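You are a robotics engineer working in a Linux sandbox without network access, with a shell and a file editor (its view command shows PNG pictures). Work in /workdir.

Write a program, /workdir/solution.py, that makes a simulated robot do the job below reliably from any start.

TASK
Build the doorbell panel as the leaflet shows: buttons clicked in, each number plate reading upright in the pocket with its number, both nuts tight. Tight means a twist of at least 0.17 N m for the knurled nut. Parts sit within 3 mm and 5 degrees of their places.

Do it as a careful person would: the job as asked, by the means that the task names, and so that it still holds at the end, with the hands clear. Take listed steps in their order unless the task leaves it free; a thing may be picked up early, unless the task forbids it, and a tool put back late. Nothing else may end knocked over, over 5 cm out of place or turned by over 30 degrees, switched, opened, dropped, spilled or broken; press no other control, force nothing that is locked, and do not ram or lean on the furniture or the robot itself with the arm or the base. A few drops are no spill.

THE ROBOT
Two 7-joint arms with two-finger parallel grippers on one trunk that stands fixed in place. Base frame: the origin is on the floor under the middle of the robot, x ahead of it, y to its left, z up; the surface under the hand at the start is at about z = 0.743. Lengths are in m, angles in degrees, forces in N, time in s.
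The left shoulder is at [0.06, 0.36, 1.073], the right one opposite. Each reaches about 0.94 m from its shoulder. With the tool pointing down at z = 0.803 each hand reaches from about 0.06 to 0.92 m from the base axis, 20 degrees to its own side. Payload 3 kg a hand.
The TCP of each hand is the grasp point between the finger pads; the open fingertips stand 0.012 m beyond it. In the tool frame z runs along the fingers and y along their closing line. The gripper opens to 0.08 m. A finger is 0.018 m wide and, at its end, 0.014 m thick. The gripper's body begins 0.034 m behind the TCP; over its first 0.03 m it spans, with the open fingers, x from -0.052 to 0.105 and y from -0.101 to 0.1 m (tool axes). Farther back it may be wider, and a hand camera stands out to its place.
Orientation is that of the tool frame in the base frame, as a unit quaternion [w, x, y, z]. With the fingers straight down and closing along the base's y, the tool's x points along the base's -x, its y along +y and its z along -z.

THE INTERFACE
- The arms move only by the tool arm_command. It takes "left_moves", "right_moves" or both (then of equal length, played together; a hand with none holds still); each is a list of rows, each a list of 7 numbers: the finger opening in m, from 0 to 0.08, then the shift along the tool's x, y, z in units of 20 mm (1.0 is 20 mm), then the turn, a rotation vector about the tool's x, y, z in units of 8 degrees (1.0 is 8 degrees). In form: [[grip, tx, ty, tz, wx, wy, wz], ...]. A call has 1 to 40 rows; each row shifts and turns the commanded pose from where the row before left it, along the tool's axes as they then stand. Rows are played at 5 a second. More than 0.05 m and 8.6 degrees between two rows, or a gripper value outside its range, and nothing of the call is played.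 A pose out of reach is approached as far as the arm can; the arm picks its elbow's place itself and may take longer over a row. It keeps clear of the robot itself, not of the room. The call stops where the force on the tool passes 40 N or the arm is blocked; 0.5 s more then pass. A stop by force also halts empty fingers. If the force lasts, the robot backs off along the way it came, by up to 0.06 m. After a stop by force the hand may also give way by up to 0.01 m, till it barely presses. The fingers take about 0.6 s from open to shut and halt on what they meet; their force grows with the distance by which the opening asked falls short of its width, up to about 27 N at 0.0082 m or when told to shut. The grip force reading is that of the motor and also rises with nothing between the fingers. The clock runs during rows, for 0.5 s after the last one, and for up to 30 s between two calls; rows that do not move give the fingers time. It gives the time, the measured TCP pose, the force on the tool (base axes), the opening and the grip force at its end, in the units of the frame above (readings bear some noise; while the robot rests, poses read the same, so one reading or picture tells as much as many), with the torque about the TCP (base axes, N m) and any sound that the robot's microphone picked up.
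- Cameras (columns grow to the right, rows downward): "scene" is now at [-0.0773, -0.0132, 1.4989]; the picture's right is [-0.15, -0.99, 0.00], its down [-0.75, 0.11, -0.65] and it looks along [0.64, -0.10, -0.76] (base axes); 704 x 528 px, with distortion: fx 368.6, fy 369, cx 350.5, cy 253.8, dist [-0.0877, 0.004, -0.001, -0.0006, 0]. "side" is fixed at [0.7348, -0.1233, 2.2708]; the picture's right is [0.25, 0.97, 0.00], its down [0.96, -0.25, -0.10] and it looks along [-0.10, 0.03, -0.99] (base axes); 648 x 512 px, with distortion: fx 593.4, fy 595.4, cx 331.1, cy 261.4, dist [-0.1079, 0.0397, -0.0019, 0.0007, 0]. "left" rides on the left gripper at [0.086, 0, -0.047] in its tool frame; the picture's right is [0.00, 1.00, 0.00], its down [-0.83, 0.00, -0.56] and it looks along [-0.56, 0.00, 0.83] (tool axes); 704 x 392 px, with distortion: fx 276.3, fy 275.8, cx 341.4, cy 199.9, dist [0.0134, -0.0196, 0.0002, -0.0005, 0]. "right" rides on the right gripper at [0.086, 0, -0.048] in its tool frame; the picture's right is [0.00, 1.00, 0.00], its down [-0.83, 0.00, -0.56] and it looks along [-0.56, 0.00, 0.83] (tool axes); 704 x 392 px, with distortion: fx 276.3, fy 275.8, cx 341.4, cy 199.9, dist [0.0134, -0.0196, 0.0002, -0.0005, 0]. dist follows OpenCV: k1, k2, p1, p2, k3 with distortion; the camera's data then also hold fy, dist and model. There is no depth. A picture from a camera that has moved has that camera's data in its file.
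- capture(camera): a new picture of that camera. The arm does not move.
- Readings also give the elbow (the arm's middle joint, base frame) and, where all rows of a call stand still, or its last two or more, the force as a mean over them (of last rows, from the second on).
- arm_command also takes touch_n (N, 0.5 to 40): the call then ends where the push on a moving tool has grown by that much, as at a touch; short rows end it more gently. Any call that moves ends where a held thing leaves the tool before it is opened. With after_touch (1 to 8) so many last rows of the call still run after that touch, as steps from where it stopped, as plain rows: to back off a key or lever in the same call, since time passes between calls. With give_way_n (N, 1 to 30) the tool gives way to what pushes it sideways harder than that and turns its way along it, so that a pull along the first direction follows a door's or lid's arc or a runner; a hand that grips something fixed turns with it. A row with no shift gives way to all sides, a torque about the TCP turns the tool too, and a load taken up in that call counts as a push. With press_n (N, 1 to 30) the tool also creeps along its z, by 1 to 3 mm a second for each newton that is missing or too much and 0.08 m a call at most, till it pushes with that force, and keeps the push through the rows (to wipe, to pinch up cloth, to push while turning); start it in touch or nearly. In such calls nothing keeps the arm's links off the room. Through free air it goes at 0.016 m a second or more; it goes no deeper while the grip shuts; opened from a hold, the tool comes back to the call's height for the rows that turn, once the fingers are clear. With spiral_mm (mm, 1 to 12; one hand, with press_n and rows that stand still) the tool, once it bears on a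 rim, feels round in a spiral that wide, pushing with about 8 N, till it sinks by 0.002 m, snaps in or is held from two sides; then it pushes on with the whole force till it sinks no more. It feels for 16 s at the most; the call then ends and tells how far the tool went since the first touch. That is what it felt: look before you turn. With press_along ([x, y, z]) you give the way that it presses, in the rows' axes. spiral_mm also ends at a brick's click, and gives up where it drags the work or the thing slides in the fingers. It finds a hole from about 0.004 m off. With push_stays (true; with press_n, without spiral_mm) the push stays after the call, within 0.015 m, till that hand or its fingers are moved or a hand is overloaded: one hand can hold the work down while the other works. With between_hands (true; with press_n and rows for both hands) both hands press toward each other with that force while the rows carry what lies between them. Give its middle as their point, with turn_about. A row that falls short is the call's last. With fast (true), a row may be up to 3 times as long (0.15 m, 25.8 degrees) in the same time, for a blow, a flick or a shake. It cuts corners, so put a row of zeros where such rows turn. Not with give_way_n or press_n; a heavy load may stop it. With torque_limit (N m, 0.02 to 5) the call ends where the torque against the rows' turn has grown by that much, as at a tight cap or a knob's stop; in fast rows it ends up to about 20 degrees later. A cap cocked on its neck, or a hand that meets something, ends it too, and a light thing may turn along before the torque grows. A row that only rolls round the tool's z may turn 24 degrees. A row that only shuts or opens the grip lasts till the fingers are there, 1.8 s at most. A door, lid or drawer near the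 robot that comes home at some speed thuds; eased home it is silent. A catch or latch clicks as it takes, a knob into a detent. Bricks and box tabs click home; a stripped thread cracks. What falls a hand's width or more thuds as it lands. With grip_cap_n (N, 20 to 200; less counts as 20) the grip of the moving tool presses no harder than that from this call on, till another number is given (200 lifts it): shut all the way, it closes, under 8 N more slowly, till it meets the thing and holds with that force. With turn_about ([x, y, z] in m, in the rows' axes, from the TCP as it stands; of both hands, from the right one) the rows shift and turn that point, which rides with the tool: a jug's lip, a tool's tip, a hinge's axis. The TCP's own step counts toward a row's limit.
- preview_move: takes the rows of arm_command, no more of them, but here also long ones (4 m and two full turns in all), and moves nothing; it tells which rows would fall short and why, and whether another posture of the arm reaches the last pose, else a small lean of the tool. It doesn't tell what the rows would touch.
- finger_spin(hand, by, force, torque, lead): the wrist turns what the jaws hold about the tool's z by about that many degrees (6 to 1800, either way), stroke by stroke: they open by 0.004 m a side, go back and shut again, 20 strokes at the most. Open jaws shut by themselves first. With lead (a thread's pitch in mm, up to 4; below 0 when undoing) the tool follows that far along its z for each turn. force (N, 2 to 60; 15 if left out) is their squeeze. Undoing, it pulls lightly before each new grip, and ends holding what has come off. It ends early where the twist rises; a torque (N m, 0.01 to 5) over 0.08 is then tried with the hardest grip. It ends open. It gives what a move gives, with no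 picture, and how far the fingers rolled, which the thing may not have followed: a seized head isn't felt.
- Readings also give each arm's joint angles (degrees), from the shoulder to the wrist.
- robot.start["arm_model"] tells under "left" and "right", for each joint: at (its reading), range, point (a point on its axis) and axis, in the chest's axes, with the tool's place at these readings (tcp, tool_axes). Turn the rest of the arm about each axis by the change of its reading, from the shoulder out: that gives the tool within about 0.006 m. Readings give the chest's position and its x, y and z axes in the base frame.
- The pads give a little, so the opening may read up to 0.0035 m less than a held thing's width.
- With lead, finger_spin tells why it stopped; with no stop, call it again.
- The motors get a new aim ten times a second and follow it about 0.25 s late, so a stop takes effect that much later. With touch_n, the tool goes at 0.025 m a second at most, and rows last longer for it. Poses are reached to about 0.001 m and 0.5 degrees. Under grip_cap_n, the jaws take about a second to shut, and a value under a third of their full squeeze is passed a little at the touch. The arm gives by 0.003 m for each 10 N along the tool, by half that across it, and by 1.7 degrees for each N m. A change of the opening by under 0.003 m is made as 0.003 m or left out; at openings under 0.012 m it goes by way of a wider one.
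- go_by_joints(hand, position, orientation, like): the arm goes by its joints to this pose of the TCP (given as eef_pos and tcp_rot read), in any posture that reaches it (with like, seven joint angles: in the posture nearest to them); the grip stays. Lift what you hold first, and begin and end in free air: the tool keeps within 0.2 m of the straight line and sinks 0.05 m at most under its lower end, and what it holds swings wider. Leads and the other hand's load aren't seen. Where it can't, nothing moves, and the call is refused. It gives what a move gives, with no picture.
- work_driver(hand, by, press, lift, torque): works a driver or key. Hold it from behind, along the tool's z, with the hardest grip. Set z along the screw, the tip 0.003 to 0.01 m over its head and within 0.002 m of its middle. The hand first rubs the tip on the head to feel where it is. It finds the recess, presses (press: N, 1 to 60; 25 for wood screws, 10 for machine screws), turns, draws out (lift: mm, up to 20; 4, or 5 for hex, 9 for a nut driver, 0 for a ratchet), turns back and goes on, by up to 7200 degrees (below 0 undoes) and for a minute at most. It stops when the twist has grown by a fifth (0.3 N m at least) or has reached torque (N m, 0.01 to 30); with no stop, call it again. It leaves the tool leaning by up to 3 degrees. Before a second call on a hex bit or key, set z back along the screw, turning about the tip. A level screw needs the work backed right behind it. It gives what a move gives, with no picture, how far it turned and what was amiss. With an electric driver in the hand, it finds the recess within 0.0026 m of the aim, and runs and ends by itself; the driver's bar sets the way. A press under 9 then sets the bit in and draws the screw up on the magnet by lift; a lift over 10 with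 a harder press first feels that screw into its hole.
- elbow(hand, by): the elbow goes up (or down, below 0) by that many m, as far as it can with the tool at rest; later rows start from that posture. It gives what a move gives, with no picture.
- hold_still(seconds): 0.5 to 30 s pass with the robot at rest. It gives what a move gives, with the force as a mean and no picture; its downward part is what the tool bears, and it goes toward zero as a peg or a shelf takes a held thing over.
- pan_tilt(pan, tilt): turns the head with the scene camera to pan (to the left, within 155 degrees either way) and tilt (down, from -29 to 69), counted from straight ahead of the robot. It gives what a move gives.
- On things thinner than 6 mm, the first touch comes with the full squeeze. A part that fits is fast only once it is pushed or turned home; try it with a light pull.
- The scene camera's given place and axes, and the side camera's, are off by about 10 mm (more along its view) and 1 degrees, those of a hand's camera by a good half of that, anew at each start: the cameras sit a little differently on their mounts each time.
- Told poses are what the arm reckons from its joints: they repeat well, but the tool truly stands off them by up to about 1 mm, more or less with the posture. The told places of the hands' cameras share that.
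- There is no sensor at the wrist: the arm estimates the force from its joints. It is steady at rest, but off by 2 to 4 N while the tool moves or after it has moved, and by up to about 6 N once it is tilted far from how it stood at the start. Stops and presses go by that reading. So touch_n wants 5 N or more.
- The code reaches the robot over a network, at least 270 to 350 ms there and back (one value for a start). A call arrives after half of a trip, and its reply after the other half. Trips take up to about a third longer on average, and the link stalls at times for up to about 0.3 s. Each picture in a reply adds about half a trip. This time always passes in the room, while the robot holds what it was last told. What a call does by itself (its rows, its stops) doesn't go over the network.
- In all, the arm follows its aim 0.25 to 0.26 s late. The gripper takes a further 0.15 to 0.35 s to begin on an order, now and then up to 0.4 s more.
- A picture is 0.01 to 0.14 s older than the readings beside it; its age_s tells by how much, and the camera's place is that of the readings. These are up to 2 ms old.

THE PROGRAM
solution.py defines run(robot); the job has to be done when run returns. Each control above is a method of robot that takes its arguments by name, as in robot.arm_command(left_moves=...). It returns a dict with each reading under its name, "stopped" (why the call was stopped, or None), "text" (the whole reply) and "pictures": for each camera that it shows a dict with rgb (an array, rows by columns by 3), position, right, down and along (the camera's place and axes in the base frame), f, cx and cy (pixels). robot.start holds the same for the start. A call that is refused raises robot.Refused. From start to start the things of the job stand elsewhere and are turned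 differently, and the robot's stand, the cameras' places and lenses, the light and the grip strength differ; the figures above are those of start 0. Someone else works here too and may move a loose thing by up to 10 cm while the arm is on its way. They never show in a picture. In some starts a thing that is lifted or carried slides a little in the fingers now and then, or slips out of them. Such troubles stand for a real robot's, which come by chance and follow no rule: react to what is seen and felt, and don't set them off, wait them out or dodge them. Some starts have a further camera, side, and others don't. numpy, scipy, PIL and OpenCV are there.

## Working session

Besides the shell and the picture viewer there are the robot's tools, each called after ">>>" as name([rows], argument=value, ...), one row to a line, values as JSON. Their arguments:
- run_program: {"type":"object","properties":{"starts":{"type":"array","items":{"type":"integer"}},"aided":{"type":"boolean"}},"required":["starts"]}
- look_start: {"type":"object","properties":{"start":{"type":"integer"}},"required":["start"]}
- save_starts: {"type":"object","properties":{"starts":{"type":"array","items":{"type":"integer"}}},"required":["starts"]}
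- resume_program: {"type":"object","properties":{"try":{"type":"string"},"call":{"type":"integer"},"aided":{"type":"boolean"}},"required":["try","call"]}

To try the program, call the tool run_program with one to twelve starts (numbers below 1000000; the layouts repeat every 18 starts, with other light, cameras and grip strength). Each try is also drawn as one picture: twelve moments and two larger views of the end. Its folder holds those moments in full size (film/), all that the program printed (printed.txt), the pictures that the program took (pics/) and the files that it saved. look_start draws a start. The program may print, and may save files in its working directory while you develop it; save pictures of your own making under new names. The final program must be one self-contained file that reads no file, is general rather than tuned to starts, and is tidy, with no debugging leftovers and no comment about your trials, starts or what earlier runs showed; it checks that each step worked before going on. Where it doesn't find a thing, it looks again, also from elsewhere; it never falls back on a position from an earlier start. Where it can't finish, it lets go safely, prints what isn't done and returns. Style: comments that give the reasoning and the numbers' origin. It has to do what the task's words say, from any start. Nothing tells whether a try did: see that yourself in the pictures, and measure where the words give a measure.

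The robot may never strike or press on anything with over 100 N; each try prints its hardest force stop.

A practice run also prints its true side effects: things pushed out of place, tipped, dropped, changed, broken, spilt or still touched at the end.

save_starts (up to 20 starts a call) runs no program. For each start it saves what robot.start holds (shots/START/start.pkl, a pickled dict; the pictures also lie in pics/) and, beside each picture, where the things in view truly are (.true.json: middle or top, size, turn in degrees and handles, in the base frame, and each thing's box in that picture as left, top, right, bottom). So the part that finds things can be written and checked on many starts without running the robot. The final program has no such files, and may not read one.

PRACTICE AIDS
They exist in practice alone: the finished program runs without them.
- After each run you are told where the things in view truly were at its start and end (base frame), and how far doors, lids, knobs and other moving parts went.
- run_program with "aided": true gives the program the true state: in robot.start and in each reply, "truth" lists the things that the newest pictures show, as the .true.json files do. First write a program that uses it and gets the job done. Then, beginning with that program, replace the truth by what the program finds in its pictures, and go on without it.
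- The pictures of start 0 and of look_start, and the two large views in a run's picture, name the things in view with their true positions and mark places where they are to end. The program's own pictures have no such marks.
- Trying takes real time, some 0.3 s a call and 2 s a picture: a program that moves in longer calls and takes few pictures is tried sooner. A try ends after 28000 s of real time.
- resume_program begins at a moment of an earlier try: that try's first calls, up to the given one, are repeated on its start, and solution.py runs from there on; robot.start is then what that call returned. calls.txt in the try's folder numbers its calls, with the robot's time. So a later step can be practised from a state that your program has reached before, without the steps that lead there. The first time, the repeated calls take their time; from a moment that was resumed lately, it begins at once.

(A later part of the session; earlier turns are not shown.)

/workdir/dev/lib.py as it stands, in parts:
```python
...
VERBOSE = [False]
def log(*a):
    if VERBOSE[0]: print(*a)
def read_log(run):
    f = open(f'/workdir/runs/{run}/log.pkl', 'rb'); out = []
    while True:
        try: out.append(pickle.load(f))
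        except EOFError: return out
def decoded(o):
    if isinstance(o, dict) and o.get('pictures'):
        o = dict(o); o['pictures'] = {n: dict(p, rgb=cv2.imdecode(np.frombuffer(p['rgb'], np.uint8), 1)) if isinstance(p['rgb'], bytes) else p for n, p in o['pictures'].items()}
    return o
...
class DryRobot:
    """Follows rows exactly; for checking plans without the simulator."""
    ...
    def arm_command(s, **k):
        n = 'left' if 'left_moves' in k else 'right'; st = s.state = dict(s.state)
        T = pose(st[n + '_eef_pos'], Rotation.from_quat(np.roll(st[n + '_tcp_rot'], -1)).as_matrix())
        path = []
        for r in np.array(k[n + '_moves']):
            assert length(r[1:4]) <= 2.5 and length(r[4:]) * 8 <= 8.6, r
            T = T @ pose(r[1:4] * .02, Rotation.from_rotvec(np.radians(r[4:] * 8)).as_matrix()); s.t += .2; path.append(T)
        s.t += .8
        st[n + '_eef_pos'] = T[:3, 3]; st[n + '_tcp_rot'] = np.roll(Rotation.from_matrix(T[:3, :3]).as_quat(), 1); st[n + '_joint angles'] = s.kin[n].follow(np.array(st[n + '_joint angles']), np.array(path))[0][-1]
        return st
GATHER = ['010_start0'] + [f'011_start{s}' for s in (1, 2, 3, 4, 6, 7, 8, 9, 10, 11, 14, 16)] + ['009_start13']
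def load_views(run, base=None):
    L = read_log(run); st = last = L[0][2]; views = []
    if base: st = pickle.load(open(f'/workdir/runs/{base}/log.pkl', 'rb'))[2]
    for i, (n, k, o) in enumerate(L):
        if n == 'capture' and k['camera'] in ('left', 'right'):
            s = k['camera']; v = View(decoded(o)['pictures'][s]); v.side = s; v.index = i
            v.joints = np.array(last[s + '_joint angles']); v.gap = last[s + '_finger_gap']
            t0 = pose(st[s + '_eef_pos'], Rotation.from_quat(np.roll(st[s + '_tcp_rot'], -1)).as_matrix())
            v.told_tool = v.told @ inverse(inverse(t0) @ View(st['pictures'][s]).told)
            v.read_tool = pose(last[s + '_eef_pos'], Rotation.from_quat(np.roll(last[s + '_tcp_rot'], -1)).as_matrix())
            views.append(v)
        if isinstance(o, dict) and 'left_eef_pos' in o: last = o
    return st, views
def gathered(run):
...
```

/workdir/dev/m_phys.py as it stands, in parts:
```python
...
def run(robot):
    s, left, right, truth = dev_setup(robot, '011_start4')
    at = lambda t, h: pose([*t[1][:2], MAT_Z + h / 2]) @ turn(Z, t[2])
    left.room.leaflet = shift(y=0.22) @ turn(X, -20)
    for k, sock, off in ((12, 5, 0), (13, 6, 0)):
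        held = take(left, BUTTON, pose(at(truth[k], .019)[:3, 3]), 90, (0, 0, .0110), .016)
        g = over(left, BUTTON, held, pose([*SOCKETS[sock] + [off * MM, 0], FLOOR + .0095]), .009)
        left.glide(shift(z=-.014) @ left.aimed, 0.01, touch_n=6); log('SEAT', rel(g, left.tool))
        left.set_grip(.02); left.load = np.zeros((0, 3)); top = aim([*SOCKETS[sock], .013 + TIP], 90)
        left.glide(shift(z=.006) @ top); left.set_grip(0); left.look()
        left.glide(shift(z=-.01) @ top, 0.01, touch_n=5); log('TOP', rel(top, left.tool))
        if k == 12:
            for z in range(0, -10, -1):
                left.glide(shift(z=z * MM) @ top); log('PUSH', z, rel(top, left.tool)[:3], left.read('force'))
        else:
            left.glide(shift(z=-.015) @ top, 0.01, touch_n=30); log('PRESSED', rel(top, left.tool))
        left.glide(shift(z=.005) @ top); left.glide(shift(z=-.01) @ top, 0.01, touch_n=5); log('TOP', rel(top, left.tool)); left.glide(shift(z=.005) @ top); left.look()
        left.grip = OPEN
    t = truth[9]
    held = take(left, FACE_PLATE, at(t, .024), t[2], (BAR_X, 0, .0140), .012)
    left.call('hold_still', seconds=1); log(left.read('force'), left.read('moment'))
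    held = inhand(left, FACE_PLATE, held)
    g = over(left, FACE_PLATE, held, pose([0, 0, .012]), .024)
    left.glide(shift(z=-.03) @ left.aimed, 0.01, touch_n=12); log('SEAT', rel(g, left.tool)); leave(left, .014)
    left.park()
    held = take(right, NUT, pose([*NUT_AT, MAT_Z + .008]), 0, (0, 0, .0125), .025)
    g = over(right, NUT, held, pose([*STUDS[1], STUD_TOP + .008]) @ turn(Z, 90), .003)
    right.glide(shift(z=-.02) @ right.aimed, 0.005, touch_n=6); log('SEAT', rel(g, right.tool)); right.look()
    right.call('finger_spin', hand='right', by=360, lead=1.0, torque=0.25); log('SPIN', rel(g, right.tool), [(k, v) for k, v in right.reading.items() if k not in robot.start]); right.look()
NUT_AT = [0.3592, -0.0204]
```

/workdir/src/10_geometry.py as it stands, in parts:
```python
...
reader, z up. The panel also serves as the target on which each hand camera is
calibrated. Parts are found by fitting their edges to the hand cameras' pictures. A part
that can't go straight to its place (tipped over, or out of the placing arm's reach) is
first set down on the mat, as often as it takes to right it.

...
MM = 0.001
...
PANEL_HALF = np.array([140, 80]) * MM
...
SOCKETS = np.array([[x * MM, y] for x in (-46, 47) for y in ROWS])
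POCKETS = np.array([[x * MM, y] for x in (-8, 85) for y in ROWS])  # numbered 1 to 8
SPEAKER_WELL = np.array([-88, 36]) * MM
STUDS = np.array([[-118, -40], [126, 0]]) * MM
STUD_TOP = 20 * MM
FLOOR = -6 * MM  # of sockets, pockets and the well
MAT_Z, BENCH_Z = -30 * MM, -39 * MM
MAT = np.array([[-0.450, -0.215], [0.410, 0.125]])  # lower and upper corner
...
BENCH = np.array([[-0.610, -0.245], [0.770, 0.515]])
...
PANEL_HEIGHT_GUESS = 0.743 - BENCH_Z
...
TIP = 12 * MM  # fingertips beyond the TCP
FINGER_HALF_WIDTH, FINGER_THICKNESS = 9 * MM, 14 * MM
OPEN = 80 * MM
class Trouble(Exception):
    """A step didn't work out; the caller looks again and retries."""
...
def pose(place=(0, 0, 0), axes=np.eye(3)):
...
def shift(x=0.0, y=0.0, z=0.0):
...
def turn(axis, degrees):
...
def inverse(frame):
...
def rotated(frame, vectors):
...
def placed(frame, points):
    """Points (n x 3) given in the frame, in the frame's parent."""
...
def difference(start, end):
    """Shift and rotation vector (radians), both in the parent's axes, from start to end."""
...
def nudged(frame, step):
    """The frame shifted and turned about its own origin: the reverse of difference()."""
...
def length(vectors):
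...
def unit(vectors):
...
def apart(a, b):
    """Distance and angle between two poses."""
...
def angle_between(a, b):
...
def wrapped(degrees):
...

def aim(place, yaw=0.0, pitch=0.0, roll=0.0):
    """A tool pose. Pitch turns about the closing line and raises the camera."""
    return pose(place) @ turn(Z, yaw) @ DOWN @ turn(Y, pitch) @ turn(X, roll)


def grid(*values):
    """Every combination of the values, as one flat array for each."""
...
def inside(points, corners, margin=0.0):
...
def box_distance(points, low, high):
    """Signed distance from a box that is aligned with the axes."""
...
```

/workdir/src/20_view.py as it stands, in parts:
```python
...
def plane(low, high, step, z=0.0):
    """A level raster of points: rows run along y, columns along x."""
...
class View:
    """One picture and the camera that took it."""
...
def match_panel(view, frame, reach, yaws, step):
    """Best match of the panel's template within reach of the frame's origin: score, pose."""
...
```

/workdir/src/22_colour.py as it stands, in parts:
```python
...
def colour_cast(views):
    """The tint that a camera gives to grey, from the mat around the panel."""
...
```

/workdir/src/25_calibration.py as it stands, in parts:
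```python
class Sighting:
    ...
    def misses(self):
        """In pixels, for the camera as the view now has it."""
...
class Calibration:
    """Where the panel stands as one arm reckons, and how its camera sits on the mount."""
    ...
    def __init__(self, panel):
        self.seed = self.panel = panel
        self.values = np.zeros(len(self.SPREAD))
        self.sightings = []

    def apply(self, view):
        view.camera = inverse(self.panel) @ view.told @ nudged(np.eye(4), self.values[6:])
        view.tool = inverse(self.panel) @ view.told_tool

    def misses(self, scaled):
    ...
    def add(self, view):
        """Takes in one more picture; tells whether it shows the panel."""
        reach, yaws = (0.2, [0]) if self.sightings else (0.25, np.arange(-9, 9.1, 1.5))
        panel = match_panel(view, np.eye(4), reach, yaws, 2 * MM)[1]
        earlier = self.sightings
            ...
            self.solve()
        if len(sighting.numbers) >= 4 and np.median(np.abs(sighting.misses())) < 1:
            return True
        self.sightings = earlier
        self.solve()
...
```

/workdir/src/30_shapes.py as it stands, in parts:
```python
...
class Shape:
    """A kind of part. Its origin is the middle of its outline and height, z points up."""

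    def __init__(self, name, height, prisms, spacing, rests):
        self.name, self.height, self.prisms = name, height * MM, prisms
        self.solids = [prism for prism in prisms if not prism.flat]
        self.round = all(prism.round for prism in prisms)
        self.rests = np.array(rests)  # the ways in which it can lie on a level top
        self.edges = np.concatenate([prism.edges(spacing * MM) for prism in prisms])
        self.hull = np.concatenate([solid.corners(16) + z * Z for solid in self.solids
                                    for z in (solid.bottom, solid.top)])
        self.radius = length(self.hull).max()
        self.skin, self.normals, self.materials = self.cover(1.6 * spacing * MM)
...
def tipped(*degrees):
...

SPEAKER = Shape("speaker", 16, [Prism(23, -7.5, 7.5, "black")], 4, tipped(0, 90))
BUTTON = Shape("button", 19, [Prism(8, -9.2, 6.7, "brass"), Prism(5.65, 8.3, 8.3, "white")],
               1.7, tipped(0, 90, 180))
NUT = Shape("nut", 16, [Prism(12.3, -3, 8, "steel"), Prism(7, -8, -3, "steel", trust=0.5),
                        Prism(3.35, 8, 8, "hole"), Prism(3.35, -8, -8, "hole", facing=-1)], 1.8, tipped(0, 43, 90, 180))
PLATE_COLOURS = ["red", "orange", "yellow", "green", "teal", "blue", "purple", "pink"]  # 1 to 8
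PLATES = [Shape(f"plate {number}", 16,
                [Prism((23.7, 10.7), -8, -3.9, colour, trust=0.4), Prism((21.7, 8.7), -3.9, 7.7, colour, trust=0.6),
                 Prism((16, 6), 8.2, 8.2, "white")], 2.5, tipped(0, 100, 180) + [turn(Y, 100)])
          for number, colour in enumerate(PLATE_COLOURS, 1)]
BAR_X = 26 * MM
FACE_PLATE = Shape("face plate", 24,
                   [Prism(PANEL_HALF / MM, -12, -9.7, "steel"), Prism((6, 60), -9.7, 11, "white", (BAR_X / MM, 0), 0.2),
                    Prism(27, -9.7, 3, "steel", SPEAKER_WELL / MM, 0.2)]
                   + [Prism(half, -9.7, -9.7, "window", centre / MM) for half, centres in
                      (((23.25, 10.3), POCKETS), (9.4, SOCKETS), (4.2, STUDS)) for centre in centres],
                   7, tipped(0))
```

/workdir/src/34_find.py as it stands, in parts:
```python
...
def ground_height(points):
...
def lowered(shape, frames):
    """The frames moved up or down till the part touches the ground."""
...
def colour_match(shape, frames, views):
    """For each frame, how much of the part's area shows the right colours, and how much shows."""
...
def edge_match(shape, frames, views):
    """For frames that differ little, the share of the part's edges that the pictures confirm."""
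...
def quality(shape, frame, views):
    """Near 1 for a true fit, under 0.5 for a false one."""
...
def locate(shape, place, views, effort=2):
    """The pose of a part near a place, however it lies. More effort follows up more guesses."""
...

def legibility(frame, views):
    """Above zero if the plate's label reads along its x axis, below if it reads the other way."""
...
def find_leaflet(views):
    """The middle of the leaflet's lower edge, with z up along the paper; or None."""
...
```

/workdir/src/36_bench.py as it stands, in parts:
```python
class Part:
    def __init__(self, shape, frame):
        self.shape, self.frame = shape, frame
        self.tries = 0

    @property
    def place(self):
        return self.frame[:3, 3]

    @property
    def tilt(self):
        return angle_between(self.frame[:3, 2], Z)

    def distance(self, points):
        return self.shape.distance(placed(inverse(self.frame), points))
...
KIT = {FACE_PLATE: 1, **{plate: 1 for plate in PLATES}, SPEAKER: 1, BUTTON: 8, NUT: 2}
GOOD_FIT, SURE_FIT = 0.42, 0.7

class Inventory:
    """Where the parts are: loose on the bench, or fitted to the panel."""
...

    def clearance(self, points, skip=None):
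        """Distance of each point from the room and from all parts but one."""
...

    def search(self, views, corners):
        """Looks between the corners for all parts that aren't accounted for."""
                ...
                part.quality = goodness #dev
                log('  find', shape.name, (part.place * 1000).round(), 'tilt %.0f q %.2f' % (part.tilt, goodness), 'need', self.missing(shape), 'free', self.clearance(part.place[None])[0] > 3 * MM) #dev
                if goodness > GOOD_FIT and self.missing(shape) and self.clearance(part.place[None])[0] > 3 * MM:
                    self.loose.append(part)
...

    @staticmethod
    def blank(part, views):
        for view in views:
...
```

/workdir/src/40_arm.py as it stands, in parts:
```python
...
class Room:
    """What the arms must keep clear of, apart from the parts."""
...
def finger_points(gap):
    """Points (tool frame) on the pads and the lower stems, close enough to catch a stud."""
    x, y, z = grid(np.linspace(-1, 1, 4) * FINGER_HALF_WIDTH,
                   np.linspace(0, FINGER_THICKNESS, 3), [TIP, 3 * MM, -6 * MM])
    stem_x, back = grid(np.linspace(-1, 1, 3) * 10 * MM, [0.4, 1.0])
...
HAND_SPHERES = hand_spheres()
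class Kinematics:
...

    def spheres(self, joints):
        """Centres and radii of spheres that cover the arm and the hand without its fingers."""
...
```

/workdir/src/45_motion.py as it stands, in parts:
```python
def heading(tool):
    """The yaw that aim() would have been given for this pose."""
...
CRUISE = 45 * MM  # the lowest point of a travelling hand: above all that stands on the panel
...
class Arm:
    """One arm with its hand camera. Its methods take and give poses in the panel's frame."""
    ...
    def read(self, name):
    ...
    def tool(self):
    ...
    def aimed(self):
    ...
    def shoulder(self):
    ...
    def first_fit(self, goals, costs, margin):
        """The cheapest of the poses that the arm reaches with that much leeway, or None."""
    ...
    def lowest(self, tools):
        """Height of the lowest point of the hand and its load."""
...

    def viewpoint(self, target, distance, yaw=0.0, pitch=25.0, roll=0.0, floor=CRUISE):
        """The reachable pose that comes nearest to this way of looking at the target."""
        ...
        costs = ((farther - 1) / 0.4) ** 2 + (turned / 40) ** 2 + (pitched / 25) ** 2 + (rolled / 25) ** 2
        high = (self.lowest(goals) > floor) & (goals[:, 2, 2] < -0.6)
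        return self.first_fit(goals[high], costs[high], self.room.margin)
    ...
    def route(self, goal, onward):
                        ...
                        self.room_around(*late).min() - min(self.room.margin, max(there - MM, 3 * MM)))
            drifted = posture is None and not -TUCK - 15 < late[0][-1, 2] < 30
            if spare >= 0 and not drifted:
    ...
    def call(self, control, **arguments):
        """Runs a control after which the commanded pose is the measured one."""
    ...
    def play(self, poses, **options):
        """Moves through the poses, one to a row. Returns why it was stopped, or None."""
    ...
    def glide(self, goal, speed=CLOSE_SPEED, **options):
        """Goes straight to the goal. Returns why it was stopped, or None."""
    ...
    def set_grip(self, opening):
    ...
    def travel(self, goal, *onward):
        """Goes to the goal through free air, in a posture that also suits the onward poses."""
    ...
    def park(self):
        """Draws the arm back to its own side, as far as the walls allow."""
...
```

```bash
cd /workdir && cat > src/50_plan.py <<'E'
# ======================================================================================
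# Choosing grasps, and places to set a part down
# ======================================================================================

APPROACH = 28 * MM  # a grasp begins this far back along the fingers
STAGE = np.array([0.03, -0.15])  # the free strip of mat before the panel, which both arms reach


class Move:
    """One carry: the tool's pose and opening for the grasp, and its pose for letting go."""

    def __init__(self, grasp, opening, goal, cost=0.0):
        self.grasp, self.opening, self.goal, self.cost = grasp, opening, goal, cost


def squared(shape, held):
    """The part's pose in the tool frame once the pads have centred and squared it."""
    handle = held @ pose(shape.handle)
    if shape.round:
        line = unit(Y - held[1, 2] * held[:3, 2])
    else:
        axis = np.argmax(np.abs(held[1, :2]))
        line = held[:3, axis] * np.sign(held[1, axis])
    twist = unit(np.cross(line, Y)) * np.radians(angle_between(line, Y))
    return nudged(handle, np.r_[-handle[1, 3] * Y, twist]) @ pose(-shape.handle)


def hand_clearance(inventory, tools, openings, part):
    """How far the fingers keep from the ground, and the whole hand from all else but the part."""
    body = inventory.clearance(placed(tools, HAND_SPHERES[:, :3]), part) - HAND_SPHERES[:, 3]
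    shut = finger_points(0.0)
    fingers = placed(tools, shut + np.sign(shut[:, 1:2] + 1e-9) * Y * np.reshape(openings, (-1, 1, 1)) / 2)
    return (inventory.room.clearance(fingers).min(1),
            np.minimum(inventory.from_parts(fingers, part).min(1), body.min(1) - MM))


def grasps(inventory, part, upright):
    """Tool poses, openings and costs of the grasps that touch nothing else.

    An upright grasp is one with which the part goes into its place. The others lean about
    the closing line and reach deeper, for righting a part or for getting at a far one.
    """
    shape, frame = part.shape, part.frame
    if shape.round and part.tilt > 1:  # so that its level diameter is among the choices
        level = unit(np.cross(Z, frame[:3, 2]) + 1e-9 * frame[:3, 0])
        frame = pose(part.place, np.c_[level, np.cross(frame[:3, 2], level), frame[:3, 2]])
    sides = np.array(shape.sides[:1] if upright else shape.sides, float)
    side, around, lean, askew, depth, spare = grid(
        np.arange(len(sides)), np.arange(0, 360, 15 if shape.round else 180),
        [0] if upright else [-24, -16, -8, 0, 10, 20, 28, 34, 39, 43], [0] if part.level else [0, 0.5, 1],
        shape.depth + np.array([0, -3] if upright else [3, 0, -3]) * MM, np.array([14, 7]) * MM)
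    closing = rotated(frame, turn(Z, sides[side, 0] + around)[:, :3, 0])
    slope = np.degrees(np.arcsin(np.clip(closing[:, 2], -1, 1)))
    tools = (aim(placed(frame, [shape.handle])[0], np.degrees(np.arctan2(closing[:, 1], closing[:, 0])))
             @ turn(X, slope * (1 - askew)) @ turn(Y, lean)
             @ shift(np.clip(lean / 7, -4, 4) * MM, 0, depth - TIP))  # the pads' lowest corner goes under the middle
    widths = sides[side, 1] * MM
    costs = (np.abs(slope * askew) / 8 + np.abs(slope) / 30 + (depth.max() - depth) / (2.5 * MM)
             + (spare < 10 * MM) * 0.6 + np.abs(lean) / 100)

    keep = np.flatnonzero((np.abs(slope) < 35) & (np.abs(slope * askew) < 20) & ((askew == 0) | (np.abs(slope) > 8)))
    tools, widths, openings, costs = tools[keep], widths[keep], (widths + spare)[keep], costs[keep]
    ground, others = np.min([hand_clearance(inventory, tools @ shift(z=-back), gaps, part) for back, gaps in
                             ((0, widths), (0, openings), (APPROACH / 2, openings))], 0)
    clear = (ground > 0.8 * MM) & (others > 1.5 * MM)
    return tools[clear], openings[clear], (costs + np.maximum(6 * MM - others, 0) / (3 * MM))[clear]


def reachable_grasps(arm, inventory, part, upright, extra_cost=None):
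    """Yields the grasps that the arm can make, the best first: tool pose, opening, cost."""
    tools, openings, costs = grasps(inventory, part, upright)
    costs = costs + np.abs(wrapped(heading(tools) - arm.easy_heading(part.place))) / 180
    if extra_cost and len(tools):
        costs = costs + extra_cost(tools)
    order = np.argsort(costs)
    for first in range(0, len(order), 100):
        chunk = order[first:first + 100]
        leeway = np.minimum(arm.leeway(tools[chunk]), arm.leeway(tools[chunk] @ shift(z=-APPROACH)))
        cramped = costs[chunk] + np.maximum(12 * MM - leeway, 0) / (12 * MM)
        for index in np.argsort(cramped):
            if leeway[index] > 3 * MM:
                yield tools[chunk[index]], openings[chunk[index]], cramped[index]


def seat_pose(arm, inventory, part, held, seat):
    """The tool's pose with the held part in its seat, or None."""
    shape = part.shape
    tools = seat @ turn(Z, np.arange(0, 360, 15) if shape.round else [0]) @ inverse(held)
    others = hand_clearance(inventory, tools, (shape.sides[0][1] + 4) * MM, part)[1]
    costs = np.maximum(5 * MM - others, 0) / MM + np.abs(wrapped(heading(tools) - arm.easy_heading(seat[:3, 3]))) / 90
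    return arm.first_fit(tools[others > 0], costs[others > 0], 3 * MM)


def direct_move(arm, inventory, part, seat):
    """A move that takes the part straight to its seat, or None."""
    if part.tilt < 3:
        for grasp, opening, _ in itertools.islice(reachable_grasps(arm, inventory, part, True), 8):
            goal = seat_pose(arm, inventory, part, inverse(grasp) @ part.frame, seat)
            if goal is not None:
                return Move(grasp, opening, goal)
    return None


# The camera side of the hand clears the mat down to about -26 degrees, the other up to 43.
RELEASE_PITCHES = np.array([-27, -24, -21, -18, -12, -6, 0, 10, 20, 28, 34, 39])


def landing(shape, frames):
    """The tilt at which parts that are let go in these poses come to rest, and their fall to it."""
    falls = angle_between(rotated(frames, shape.rests[:, 2, :3]), Z)
    rest_tilts = angle_between(shape.rests[:, 2, :3], Z)
    if shape.round:
        falls = np.abs(angle_between(frames[..., :3, 2], Z)[..., None] - rest_tilts)
    else:  # a plate lies on either of two opposite sides alike
        falls = np.minimum(falls, angle_between(rotated(frames @ turn(Z, 180), shape.rests[:, 2, :3]), Z))
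    rest = np.where(falls[..., 0] < shape.self_righting, 0, 1 + np.argmin(np.c_[falls[..., 1:], falls[..., :1] + 999], -1))
    rest = np.minimum(rest, len(rest_tilts) - 1)
    return rest_tilts[rest], np.take_along_axis(falls, rest[..., None], -1)[..., 0]


def landing_cost(shape, frames):
    tilt, fall = landing(shape, frames)
    return tilt / 12 + (fall / 16) ** 2 + 20 * (fall > 38)


def free_spots(inventory, part):
    """Places on the mat with room for the part and for the fingers around it."""
    spots = plane(MAT[0] + 0.045, MAT[1] - 0.045, 0.025, MAT_Z + 0.05).reshape(-1, 3)
    room = np.minimum(box_distance(spots, (*-PANEL_HALF, -1), (*PANEL_HALF, 1)),
                      inventory.from_parts(spots - 0.045 * Z, part, 0.2))
    needed = min(part.shape.radius + 0.035, 0.15)
    return spots[room >= min(needed, np.sort(room)[-6])]


def set_down_pose(arm, inventory, part, held):
    """The tool's pose for setting the held part on the mat, as nearly upright as may be, and its cost."""
    shape = part.shape
    outcomes = landing_cost(shape, aim((0, 0, 0), 0, RELEASE_PITCHES) @ held)
    spots = free_spots(inventory, part)
    spot, yaw, pitch = grid(np.arange(len(spots)), np.arange(-180, 180, 20),
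                            np.flatnonzero(outcomes < outcomes.min() + 9))
    tools = aim(spots[spot], yaw, RELEASE_PITCHES[pitch])
    askew = 0 if shape.round else angle_between((tools @ held)[:, :3, 0], X) / (40 if shape is FACE_PLATE else 300)
    costs = (outcomes[pitch] + length(spots[spot, :2] - STAGE) / 0.12 + askew
             + np.abs(wrapped(yaw - arm.easy_heading(spots[spot]))) / 300)
    order = np.argsort(costs)
    for first in range(0, min(len(order), 6000), 300):
        chunk = order[first:first + 300]
        frames = lowered(shape, tools[chunk] @ held)
        goals = frames @ inverse(held)
        ground, others = hand_clearance(inventory, goals, OPEN, part)
        good = (ground > 0.3 * MM) & (others > 3 * MM) & inside(placed(frames, shape.hull), MAT, 0.03).all(1)
        good &= (ground_height(placed(frames, shape.skin)) < 0).all(1)
        if good.any():
            good[good] = arm.leeway(goals[good]) > 4 * MM
        # One that will still lie tipped has to point where a leaning hand can get at its top.
        tipped_over = good & (landing(shape, frames)[0] > 0)
        if tipped_over.any():
            tops = frames[tipped_over, :3, 2]
            again = aim(frames[tipped_over, :3, 3] + 12 * MM * Z, np.degrees(np.arctan2(-tops[:, 0], tops[:, 1])), 39)
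            good[tipped_over] = (arm.leeway(again) > 3 * MM) & (hand_clearance(inventory, again, OPEN, part)[1] > 3 * MM)
        if good.any():
            return goals[good][0], costs[chunk][good][0]
    return None, np.inf


def staging_move(arm, inventory, part):
    """The best move that sets the part on the mat for another grasp, or None."""
    def best_landing(tools):
        frames = aim((0, 0, 0), 0, RELEASE_PITCHES[1:]) @ (inverse(tools) @ part.frame)[:, None]
        return landing_cost(part.shape, frames).min(1)

    moves = []
    for grasp, opening, cost in itertools.islice(reachable_grasps(arm, inventory, part, False, best_landing), 4):
        goal, more = set_down_pose(arm, inventory, part, squared(part.shape, inverse(grasp) @ part.frame))
        if goal is not None:
            moves.append(Move(grasp, opening, goal, cost - best_landing(grasp[None])[0] + more))
    return min(moves, key=lambda move: move.cost, default=None)
E
python3 - <<'E'
s=open('src/30_shapes.py').read()
s=s.replace('''    """A kind of part. Its origin is the middle of its outline and height, z points up."""

    def __init__(self, name, height, prisms, spacing, rests):
        self.name, self.height, self.prisms = name, height * MM, prisms
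''','''    """A kind of part. Its origin is the middle of its outline and height, z points up.

    Sizes are in mm. The sides are the ways to grip it, as the heading of the closing line
    and the width there; the first one suits its seat. The fingertips go past the handle by depth.
    """

    def __init__(self, name, height, prisms, spacing, rests, sides, depth, self_righting=30, handle=(0, 0, 0)):
        self.name, self.height, self.prisms = name, height * MM, prisms
        self.sides, self.depth, self.handle = sides, depth * MM, np.array(handle) * MM
        self.self_righting = self_righting  # it falls back onto its foot from this tilt
''')
s=s.replace('''4, tipped(0, 90))''','''4, tipped(0, 90), [(0, 46)], 0.5, 45)''')
s=s.replace('''1.7, tipped(0, 90, 180))''','''1.7, tipped(0, 90, 180), [(0, 16)], 1, 34)''')
s=s.replace('''1.8, tipped(0, 43, 90, 180))''','''
            1.8, tipped(0, 43, 90, 180), [(0, 24.6)], 0, 30)''')
s=s.replace('''2.5, tipped(0, 100, 180) + [turn(Y, 100)])''','''
                2.5, tipped(0, 100, 180) + [turn(Y, 100)], [(90, 18.5), (0, 46)], 0.5, 45)''')
s=s.replace('''7, tipped(0))''','''7, tipped(0), [(0, 14)], 1, handle=(BAR_X / MM, 0, 3))''')
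open('src/30_shapes.py','w').write(s)

s=open('src/40_arm.py').read()
s=s.replace("np.linspace(0, FINGER_THICKNESS, 3)","np.linspace(0.1 * MM, FINGER_THICKNESS, 3)")
open('src/40_arm.py','w').write(s)

s=open('src/50_plan.py').read()
s=s.replace("np.sign(shut[:, 1:2] + 1e-9)","np.sign(shut[:, 1:2])")
open('src/50_plan.py','w').write(s)

s=open('src/36_bench.py').read()
a=s.index("    def clearance("); b=s.index("    def search(")
s=s[:a]+'''    def from_parts(self, points, skip=None, horizon=0.06):
        """Distance of each point from all parts but one, up to the horizon."""
        nearest = np.full(points.shape[:-1], horizon)
        for part in self.loose + self.fitted:
            near = length(points - part.place) < part.shape.radius + horizon
            if part is not skip and near.any():
                nearest[near] = np.minimum(nearest[near], part.distance(points[near]))
        return nearest

    def clearance(self, points, skip=None):
        return np.minimum(self.room.clearance(points), self.from_parts(points, skip))

'''+s[b:]
s=s.replace('''    def distance(self, points):''','''    @property
    def level(self):
        """Whether it lies as it can on level ground."""
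        return landing(self.shape, self.frame)[1] < 1

    def distance(self, points):''')
s=s.replace("GOOD_FIT, SURE_FIT = 0.42, 0.7","POSSIBLE_FIT, GOOD_FIT, SURE_FIT = 0.3, 0.45, 0.7").replace("if goodness > GOOD_FIT and","if goodness > POSSIBLE_FIT and")
open('src/36_bench.py','w').write(s)

s=open('src/45_motion.py').read()
s=s.replace('''    def spheres(self, joints):''','''    def easy_heading(self, place):
        """The tool's heading at a place that leaves the wrist in the middle of its range."""
        out = place - self.shoulder
        return np.degrees(np.arctan2(-out[..., 0], out[..., 1]))

    def spheres(self, joints):''')
s=s.replace('''            drifted = posture''','''            aloft = np.concatenate([first, second])
            aloft = aloft[self.lowest(aloft) > CRUISE - MM]
            if len(self.load) and len(aloft):
                spare = min(spare, self.room.clearance(placed(aloft, self.load)).min() - 15 * MM)
            drifted = posture''')
open('src/45_motion.py','w').write(s)

s=open('src/25_calibration.py').read()
s=s.replace('''        self.sightings = []

    def apply''','''        self.sightings = []
        self.cast = np.zeros(2)

    def apply''').replace('''        view.tool = inverse(self.panel) @ view.told_tool
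''','''        view.tool, view.cast = inverse(self.panel) @ view.told_tool, self.cast
''').replace('''np.median(np.abs(sighting.misses())) < 1:
''','''np.median(np.abs(sighting.misses())) < 1:
            self.cast = colour_cast([each.view for each in self.sightings])
''')
open('src/25_calibration.py','w').write(s)
E
cat > dev/layouts.py <<'E'
"""Stores the surveyed parts of the gathered runs, and the panel's pose for each saved start."""
exec(open('/workdir/dev/lib.py').read())
out={}
for run in GATHER:
    vs,truth=gathered(run); vs=[v for v in vs if not v.calib]
    room=Room(); room.leaflet=find_leaflet(vs); inv=Inventory(room); inv.search(vs,[BENCH[0],(.62,.35)])
    out[int(run.split('start')[1])]=dict(leaflet=room.leaflet,parts=[(p.shape.name,p.frame) for p in inv.loose],truth=truth); print(run,len(inv.loose))
panels={}
for d in glob.glob('/workdir/shots/*'):
    n=int(d.split('/')[-1])
    if n%18 not in out: continue
    T=json.load(open(sorted(glob.glob(d+'/pics/*scene.true.json'))[0])); T=T['things'] if isinstance(T,dict) and 'things' in T else T
    f=[t for t in T if t['name']=='face plate']; sp=[t for t in T if 'speaker' in t['name']]
    if not f or not sp: print('skip',n); continue
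    tr=out[n%18]['truth']; a,b=np.array(f[0]['centre']),np.array(sp[0]['centre']); u,v=b-a,tr[0][1]-tr[9][1]
    if abs(length(u)-length(v))>.006: print('differs',n,length(u)-length(v))
    R=turn(Z,np.degrees(np.arctan2(u[1],u[0])-np.arctan2(v[1],v[0]))); panels[n]=pose(a-rotated(R,tr[9][1]))@R
pickle.dump((out,panels),open('/workdir/tmp/layouts.pkl','wb')); print(len(panels))
E
python3 dev/layouts.py | tail -22
```

```text
010_start0 20
011_start1 20
011_start2 20
011_start3 20
011_start4 20
011_start6 20
011_start7 20
011_start8 20
011_start9 20
011_start10 20
011_start11 20
011_start14 20
011_start16 20
009_start13 20
74
```

```bash
cd /workdir && cat > src/60_job.py <<'E'
# ======================================================================================
# The job
# ======================================================================================

def seat_at(shape, place, floor=FLOOR):
    return pose([*place, floor + shape.height / 2])


FACE_TOP = 2.5 * MM
# In the leaflet's order: the kind of part, and its pose once it is fitted.
STEPS = ([(SPEAKER, seat_at(SPEAKER, SPEAKER_WELL))]
         + [(BUTTON, seat_at(BUTTON, socket)) for socket in SOCKETS]
         + [(plate, seat_at(plate, pocket)) for plate, pocket in zip(PLATES, POCKETS)]
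         + [(FACE_PLATE, seat_at(FACE_PLATE, (0, 0), 0))]
         + [(NUT, seat_at(NUT, stud, FACE_TOP)) for stud in STUDS])

# Distance, yaw, pitch and roll of the looks at the panel. They vary all four, so that an
# error in the camera's mount can't pass for one in the panel's place.
CALIBRATION_LOOKS = [(0.24, 0, 20, 0), (0.17, 0, 15, 0), (0.17, -45, 5, 20), (0.14, -90, 10, 0), (0.20, -90, 35, 0),
                     (0.17, 0, 40, -20), (0.17, 45, 5, -20), (0.14, 90, 10, 0), (0.20, 90, 35, 0), (0.13, 0, 10, 0)]
SURVEY = np.array([(side * x, way * y + 0.02, MAT_Z) for side in (1, -1)
                   for x, way in ((0.25, 1), (0.45, -1)) for y in (-0.15, 0, 0.15)])
FEEL_SPEED = 0.012  # m/s: the arm stops 0.25 s late, which then adds under 10 N
TOUCH = 6  # above the 2 to 4 N by which the force reading is off
CLICK = 30  # push fits take up to about 25 N
THREAD_START = 7 * MM  # a nut slides down its stud till it is this far from its seat


class Job:
    def __init__(self, robot):
        self.robot, self.room = robot, Room()
        self.inventory = Inventory(self.room)
        self.arms = []  # those that are calibrated

    # ---- Getting to know the bench ----

    def find_panel(self):
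        """The panel's rough pose in the base frame."""
        ahead = shift(0.45, 0, PANEL_HEIGHT_GUESS) @ turn(Z, -90)
        pictures = self.robot.start["pictures"]
        for pan in (0, 35, -35, None):
            score, panel = max((match_panel(View(picture), ahead, 0.95, np.arange(-90, 91, 6), 5 * MM)
                                for picture in pictures.values()), key=lambda match: match[0])
            log('panel', score) #dev
            if score > 0.47:
                return panel
            if pan is not None:
                self.robot.pan_tilt(pan=pan, tilt=50)
                pictures = self.robot.capture(camera="scene")["pictures"]
        raise Trouble("the back panel is nowhere to be seen")

    def calibrate(self, arm):
        """Tells whether the arm got enough looks at the panel to work with."""
        goals = [arm.viewpoint((0.025, 0, 0), *look) for look in CALIBRATION_LOOKS[:2]]
        if goals[0] is None or goals[1] is None:
            return False
        arm.other.park()
        for look in CALIBRATION_LOOKS:
            view = self.look_at(arm, (0.025, 0, 0), *look)
            if view and arm.calibration.add(view):
                self.room.margin = 15 * MM
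        log('calibrated', arm.side, len(arm.calibration.sightings), arm.calibration.values * 1000) #dev
        return len(arm.calibration.sightings) >= 5

    def set_up(self):
        panel = self.find_panel()
        arms = sorted((Arm(self.robot, side, self.room, panel) for side in ("left", "right")),
                      key=lambda arm: length(arm.shoulder))
        arms[0].other, arms[1].other = arms[1], arms[0]
        for arm in arms:
            arm.calibration = Calibration(arms[0].panel)
            if self.calibrate(arm):
                self.arms.append(arm)
                if self.room.leaflet is None:
                    views = [self.look_at(arm, (x, 0.17, 0), 0.3, 0, -10) for x in (-0.08, 0.08)]
                    self.room.leaflet = find_leaflet(views) if all(views) else None
                    log('leaflet', self.room.leaflet is not None and self.room.leaflet[:2, [3, 0]].T.ravel()) #dev
            arm.calibration.sightings = []
        if not self.arms:
            raise Trouble("neither arm gets a good look at the panel")
        self.inventory.search(self.survey(SURVEY if self.arms[-1].side == "right" else np.roll(SURVEY, 6, 0)), BENCH)

    @staticmethod
    def look_at(arm, target, *how):
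        """A picture of the target, or None if the arm can't get a view of it."""
        goal = arm.viewpoint(target, *how)
        if goal is None:
            return None
        arm.grip = OPEN
        try:
            arm.travel(goal)
        except Trouble as trouble:
            log('look_at', trouble) #dev
            return None
        return arm.look()

    def nearest_first(self, place):
        return sorted(self.arms, key=lambda arm: length(arm.shoulder - place))

    def survey(self, targets, yaw=0):
        views = []
        for target in targets:
            arm = self.nearest_first(target)[0]
            arm.other.park()
            views.append(self.look_at(arm, target, 0.25, yaw, 20))
        return list(filter(None, views))

    def hunt(self, shape, near):
        """Looks for a lost part: around a place first, then everywhere, then from other sides."""
        x, y = grid(np.arange(-0.45, 0.46, 0.18), [-0.14, 0.01, 0.16])
        targets = np.c_[x, y, 0 * x + MAT_Z]
        targets = targets[np.argsort(length(targets - near))]
        for yaw, group in itertools.product((0, 50, -50), np.split(targets, 6)):
            views = self.survey(group, yaw)
            if views:
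                self.inventory.search(views, [group.min(0)[:2] - 0.15, group.max(0)[:2] + 0.15])
            if any(part.shape is shape for part in self.inventory.loose):
                return
        raise Trouble(f"the {shape.name} is nowhere to be seen")

    # ---- Taking a part ----

    def inspect(self, arm, part, yaw):
        """Measures the part and its neighbours from close by. Returns the pictures."""
        shape, views = part.shape, []
        arm.other.park()
        distance = 0.22 if shape is FACE_PLATE else 0.15
        for turned, pitch, roll in ((0, 15, -20), (0, 15, 20), (-70, -5, 0), (70, -5, 0)):
            views += filter(None, [self.look_at(arm, part.place, distance, yaw + turned, pitch, roll)])
            if len(views) > 1:
                part.frame = frame = locate(shape, part.place, views, 2 if len(views) < 3 else 4)
                goodness = quality(shape, frame, views)
                log('inspect', shape.name, len(views), (part.place * 1000).round(1), 'tilt %.0f q %.2f' % (part.tilt, goodness), locate.fits) #dev
                if goodness < POSSIBLE_FIT / 2 or (goodness > SURE_FIT and part.tilt < 1):
                    break
        keep('inspect', part, views) #dev
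        if len(views) < 2 or min(quality(shape, part.frame, each) for each in (views, views[-2:])) < GOOD_FIT:
            self.inventory.loose.remove(part)
            raise Trouble(f"the {shape.name} isn't where it was")
        if shape in PLATES:
            log('legibility', legibility(part.frame, views)) #dev
            part.frame = part.frame @ turn(Z, 180 * (legibility(part.frame, views) < 0))
        self.inventory.update_around(part, views)
        return views

    def choose_move(self, arms, part, seat):
        """The arm and the move that bring the part on; and whether that is to its seat."""
        for arm in arms:
            move = direct_move(arm, self.inventory, part, seat)
            if move:
                return arm, move, True
        moves = [(arm, staging_move(arm, self.inventory, part)) for arm in arms]
        moves = [(arm, move, False) for arm, move in moves if move]
        return min(moves, key=lambda each: each[1].cost, default=(arms[0], None, False))

    def pick(self, arm, part, move, views):
        """Grasps the part and lifts it. Returns its pose in the tool frame."""
        shape = part.shape
        arm.grip = move.opening
        arm.travel(move.grasp @ shift(z=-APPROACH), move.grasp)
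        last = arm.look()
        seen = edge_match(shape, part.frame[None], [last])[0]
        matching, shown = colour_match(shape, part.frame[None], [last])
        log('last look edge %.2f colour %.2f' % (seen, matching[0] / shown[0])); keep('last', part, [last]) #dev
        if seen < 0.2 and matching < 0:
            raise Trouble(f"the {shape.name} has been moved")
        stop = arm.glide(move.grasp, touch_n=TOUCH + 2)
        log('at grasp', difference(move.grasp, arm.tool)[:3] * 1000, stop) #dev
        if apart(arm.tool, move.grasp)[0] > 2.5 * MM:
            raise Trouble(f"the fingers met something on their way to the {shape.name}")
        held = squared(shape, inverse(arm.tool) @ part.frame)
        arm.set_grip(0)
        keep('closed', part, [arm.look()], held) #dev
        self.inventory.loose.remove(part)
        arm.load = placed(held, shape.hull)
        arm.glide(shift(z=0.02) @ arm.aimed)
        self.check_grip(arm, part, held)
        return held

    @staticmethod
    def check_grip(arm, part, held):
        if arm.read("finger_gap") < 8 * MM:
            raise Trouble(f"the {part.shape.name} isn't in the fingers")
        part.frame = arm.tool @ held

    # ---- Letting go of it ----

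    def release(self, arm, spare):
        arm.set_grip(arm.read("finger_gap") + spare)
        arm.load = np.zeros((0, 3))

    def set_down(self, arm, part, held):
        goal = set_down_pose(arm, self.inventory, part, held)[0]
        if goal is None:
            raise Trouble(f"there is no place to set the {part.shape.name} down")
        log('set down', goal[:3, 3], 'heading', heading(goal), 'tilt', angle_between((goal @ held)[:3, 2], Z)) #dev
        arm.travel(shift(z=0.015) @ goal, goal)
        self.check_grip(arm, part, held)
        arm.glide(goal, touch_n=TOUCH)
        part.frame = arm.tool @ held
        keep('down', part, [arm.look()], held) #dev
        self.release(arm, 14 * MM)
        self.inventory.loose.append(part)
        arm.glide(shift(z=0.03) @ arm.aimed)

    def insert(self, arm, part, held, seat):
        """Lowers the held part into its seat, feeling for the opening if it meets the rim."""
        shape = part.shape
        goal = seat_pose(arm, self.inventory, part, held, seat)
        if goal is None:
            raise Trouble(f"the seat of the {shape.name} is out of reach")
        # Heights over the seat: of the first contact, and of where its own weight takes the part.
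        entry = {FACE_PLATE: STUD_TOP, NUT: STUD_TOP - FACE_TOP}.get(shape, -FLOOR)
        stop = {BUTTON: 1.7 * MM, NUT: THREAD_START}.get(shape, 0)
        arm.travel(shift(z=entry + 0.025) @ goal, goal)
        arm.glide(shift(z=entry + 8 * MM) @ goal)
        self.check_grip(arm, part, held)
        keep('hover', part, [arm.look()], held) #dev

        def short():
            return arm.tool[2, 3] - goal[2, 3] - stop

        arm.glide(shift(z=stop - 3 * MM) @ goal, FEEL_SPEED, touch_n=TOUCH + 4 * (shape is FACE_PLATE))
        log('inserted', shape.name, 'short %.1f' % (short() * 1000), difference(goal, arm.tool)[:2] * 1000) #dev
        for _ in range(2):
            if short() > 2.5 * MM:
                arm.play(np.array([arm.aimed] * 3), press_n=10, spiral_mm=3)
                log('spiral', 'short %.1f' % (short() * 1000), difference(goal, arm.tool)[:2] * 1000) #dev
        keep('seated', part, [arm.look()], held) #dev
        if short() > 3 * MM:
            raise Trouble(f"the {shape.name} doesn't go into its place")
        part.frame = arm.tool @ held
        if shape is not NUT:
            self.release(arm, 5 * MM)

    def feel_top(self, arm, top, force, opening=0.0):
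        """Pushes on a top with the fingertips. Returns how much higher than expected it is."""
        goal = aim(top + TIP * Z, heading(arm.aimed))
        if arm.grip != opening:
            arm.glide(shift(z=goal[2, 3] + 9 * MM - arm.aimed[2, 3]) @ arm.aimed)
            arm.set_grip(opening)
            arm.glide(shift(z=8 * MM) @ goal)
        # The arm gives by 0.3 mm for each newton.
        arm.glide(shift(z=-3 * MM - 0.35 * MM * force) @ goal, FEEL_SPEED, touch_n=force)
        log('top', force, difference(goal, arm.tool)[:3] * 1000, arm.reading.get("heard")) #dev
        return arm.tool[2, 3] - goal[2, 3]

    def press_home(self, arm, shape, seat):
        top = placed(seat, [[*shape.handle[:2], shape.height / 2]])[0]
        proud = self.feel_top(arm, top, TOUCH)
        if shape is BUTTON and -2.5 * MM < proud < 4 * MM:
            proud = self.feel_top(arm, top, CLICK)
            if proud > MM and not arm.reading.get("heard"):
                proud = self.feel_top(arm, top, CLICK + 6)
        elif 2 * MM < proud < 4 * MM:
            proud = self.feel_top(arm, top, 2 * TOUCH)
        arm.glide(shift(z=0.02) @ arm.aimed)
        if not -2.5 * MM < proud < (1.2 * MM if shape is BUTTON else 2 * MM):
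            raise Trouble(f"the {shape.name} doesn't sit in its place")

    def tighten(self, arm, seat):
        arm.load = np.zeros((0, 3))
        for _ in range(4):
            rolled = arm.call("finger_spin", hand=arm.side, by=1440, lead=1.0, torque=0.3)["fingers rolled"]
            arm.grip = float(arm.read("finger_gap"))
            log('spun', rolled, (arm.tool[:3, 3] - seat[:3, 3]) * 1000); keep('spun', Part(NUT, seat), [arm.look()]) #dev
            if rolled < 1430:
                break
        proud = self.feel_top(arm, seat[:3, 3] + NUT.height / 2 * Z, TOUCH, 13 * MM)
        arm.glide(shift(z=0.02) @ arm.aimed)
        if abs(proud) > 1.5 * MM:
            raise Trouble("the nut doesn't run down")

    # ---- One step of the leaflet ----

    def fit(self, shape, seat):
        inventory, near, troubles = self.inventory, np.zeros(3), 0
        for _ in range(14):
            if not any(part.shape is shape for part in inventory.loose):
                self.hunt(shape, near)
            part = min((part for part in inventory.loose if part.shape is shape),
                       key=lambda part: part.troubles + length(part.place[:2] - STAGE))
            arm, move, _ = self.choose_move(self.nearest_first(part.place), part, seat)
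            held = None
            try:
                views = self.inspect(arm, part, arm.easy_heading(part.place))
                _, move, direct = self.choose_move([arm], part, seat)
                log('PLAN', shape.name, arm.side, move and ('direct' if direct else 'stage', round(heading(move.grasp)), round(angle_between(move.grasp[:3, 2], -Z)), move.opening, round(heading(move.goal)))) #dev
                if not move:
                    raise Trouble(f"there is no way to grasp the {shape.name}")
                held = self.pick(arm, part, move, views)
                if not direct:
                    self.set_down(arm, part, held)
                    continue
                self.insert(arm, part, held, seat)
                held = None
                inventory.loose.append(part)
                if shape is NUT:
                    self.tighten(arm, seat)
                else:
                    self.press_home(arm, shape, seat)
                inventory.loose.remove(part)
                inventory.fitted.append(Part(shape, seat))
                return
            except Trouble as trouble:
                log('TROUBLE', trouble) #dev
                part.troubles, troubles, near = part.troubles + 1, troubles + 1, part.place
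                self.clear_hand(arm, part, held)
                if troubles > 6:
                    raise
        raise Trouble(f"the {shape.name} can't be brought to its place")

    def clear_hand(self, arm, part, held):
        """After a trouble: lifts the hand, and sets down on the mat what it still holds."""
        if arm.lowest(arm.tool) < CRUISE:
            arm.glide(shift(z=0.03) @ arm.tool)
        if held is not None and arm.read("finger_gap") > 8 * MM:
            self.set_down(arm, part, held)
        arm.load = np.zeros((0, 3))


def run(robot):
    job, done = Job(robot), 0
    try:
        done = resume(job) #dev
        job.set_up()
        for shape, seat in STEPS[done:]:
            checkpoint(job, done) #dev
            job.fit(shape, seat)
            done += 1
    except Trouble as trouble:
        print(f"Stopped: {trouble}. Not fitted: {', '.join(shape.name for shape, _ in STEPS[done:])}.")
    final_look(job) #dev
    for arm in job.arms:
        arm.park()
E
python3 - <<'E'
s=open('src/36_bench.py').read()
s=s.replace("self.tries = 0","self.troubles = 0")
s=s.replace('''    @staticmethod
''','''    def update_around(self, target, views):
        """Forgets the neighbours of a part that are gone, and looks for newcomers."""
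        for part in list(self.loose):
            if part is not target and length(part.place - target.place) < 0.1 + part.shape.radius:
                matching, shown = colour_match(part.shape, part.frame[None], views[-2:])
                if shown > 0.5 and matching < -0.15 * shown:
                    log('gone', part.shape.name, part.place, matching, shown) #dev
                    self.loose.remove(part)
        if any(map(self.missing, KIT)):
            self.search(views, [target.place[:2] - 0.1, target.place[:2] + 0.1])

    @staticmethod
''')
open('src/36_bench.py','w').write(s)
s=open('src/45_motion.py').read()
s=s.replace("roll=0.0, floor=CRUISE):","roll=0.0):").replace("(self.lowest(goals) > floor)","(self.lowest(goals) > 0.03)")
open('src/45_motion.py','w').write(s)
s=open('dev/lib.py').read()
s=s.replace("def read_log(run):","def keep(*a): pass\ndef read_log(run):")
s=s.replace('''        s.t += .8
''','''        s.t += .8; s.calls = getattr(s, 'calls', 0) + 1
''').replace('''GATHER = [''','''    def go_by_joints(s, hand, position, orientation, like):
        s.state = dict(s.state); s.state[hand + '_joint angles'] = np.array(like); s.t += 1.5; s.postures = getattr(s, 'postures', 0) + 1; return s.state
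GATHER = [''')
open('dev/lib.py','w').write(s)
E
cat > dev/t_plan.py <<'E'
"""Dry run of the planner with perfect perception."""
exec(open('/workdir/dev/lib.py').read())
VERBOSE[0]='-v' in sys.argv
LAY,PANELS=pickle.load(open('/workdir/tmp/layouts.pkl','rb')); SH={s.name:s for s in KIT}
Arm.look=lambda a: 'view'
class Dry(Job):
    def inspect(s,arm,part,yaw):
        arm.other.park(); n=[s.look_at(arm,part.place,.15,yaw,15,r) for r in (-20,20)]
        if not all(n): s.story+='(noview)'
        return []
    def pick(s,arm,part,move,views):
        arm.grip=move.opening; arm.travel(move.grasp@shift(z=-APPROACH),move.grasp); arm.glide(move.grasp)
        held=squared(part.shape,inverse(arm.tool)@part.frame); s.inventory.loose.remove(part); arm.load=placed(held,part.shape.hull); arm.glide(shift(z=.02)@arm.aimed)
        s.story+=arm.side[0]; s.lean=angle_between(move.grasp[:3,2],-Z); return held
    def set_down(s,arm,part,held):
        t=part.tilt; Job.set_down(s,arm,part,held); tilt,fall=landing(part.shape,part.frame); s.story+='[%s %.0f/%.0f>%.0f]'%(part.shape.name,t,s.lean,part.tilt)
        axis=unit(np.cross(Z,part.frame[:3,2])); part.frame=lowered(part.shape,nudged(part.frame,np.r_[0,0,0,axis*np.radians(tilt-part.tilt)]))
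    def press_home(s,arm,*a): arm.glide(shift(z=.03)@arm.aimed)
    def tighten(s,arm,seat): arm.load=np.zeros((0,3)); s.press_home(arm)
    def clear_hand(s,*a): s.story+='!'; Job.clear_hand(s,*a)
for n in [int(a) for a in sys.argv[1:] if a.isdigit()] or sorted(PANELS):
    r=DryRobot(n); job=Dry(r); job.story=''; t=time.time(); L=LAY[n%18]
    arms=[Arm(r,s,job.room,PANELS[n]) for s in ('left','right')]; arms[0].other,arms[1].other=arms[1],arms[0]
    job.room.margin=.015; job.room.leaflet=L['leaflet']; job.inventory.loose=[Part(SH[a],f) for a,f in L['parts']]
    job.arms=[a for a in arms if all(a.viewpoint((0.025,0,0),*l) is not None for l in CALIBRATION_LOOKS[:2])]
    try:
        for shape,seat in STEPS: job.fit(shape,seat)
    except Trouble as e: job.story+=' FAILED '+str(e)
    print(n,[a.shoulder[:2].round(2).tolist() for a in arms],len(job.arms),job.story,'cpu %.0f sim %.0f postures %d'%(time.time()-t,r.t,getattr(r,'postures',0)),flush=True)
E
timeout 550 python3 dev/t_plan.py 4 0 3 13 9
```

```text
Traceback (most recent call last):
  File "/workdir/dev/t_plan.py", line 27, in <module>
    for shape,seat in STEPS: job.fit(shape,seat)
                             ~~~~~~~^^^^^^^^^^^^
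  File "/workdir/src/60_job.py", line 283, in fit
    arm, move, _ = self.choose_move(self.nearest_first(part.place), part, seat)
                   ~~~~~~~~~~~~~~~~^^^^^^^^^^^^^^^^^^^^^^^^^^^^^^^^^^^^^^^^^^^^
  File "/workdir/src/60_job.py", line 149, in choose_move
    move = direct_move(arm, self.inventory, part, seat)
  File "/workdir/src/50_plan.py", line 97, in direct_move
    for grasp, opening, _ in itertools.islice(reachable_grasps(arm, inventory, part, True), 8):
                             ~~~~~~~~~~~~~~~~^^^^^^^^^^^^^^^^^^^^^^^^^^^^^^^^^^^^^^^^^^^^^^^^^
  File "/workdir/src/50_plan.py", line 71, in reachable_grasps
    tools, openings, costs = grasps(inventory, part, upright)
                             ~~~~~~^^^^^^^^^^^^^^^^^^^^^^^^^^
  File "/workdir/src/50_plan.py", line 50, in grasps
    [0] if upright else [-24, -16, -8, 0, 10, 20, 28, 34, 39, 43], [0] if part.level else [0, 0.5, 1],
                                                                          ^^^^^^^^^^
  File "/workdir/src/36_bench.py", line 17, in level
    return landing(self.shape, self.frame)[1] < 1
           ~~~~~~~^^^^^^^^^^^^^^^^^^^^^^^^
  File "/workdir/src/50_plan.py", line 118, in landing
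    return rest_tilts[rest], np.take_along_axis(falls, rest[..., None], -1)[..., 0]
                             ~~~~~~~~~~~~~~~~~~^^^^^^^^^^^^^^^^^^^^^^^^^^^^
ValueError: `indices` and `arr` must have the same number of dimensions
```

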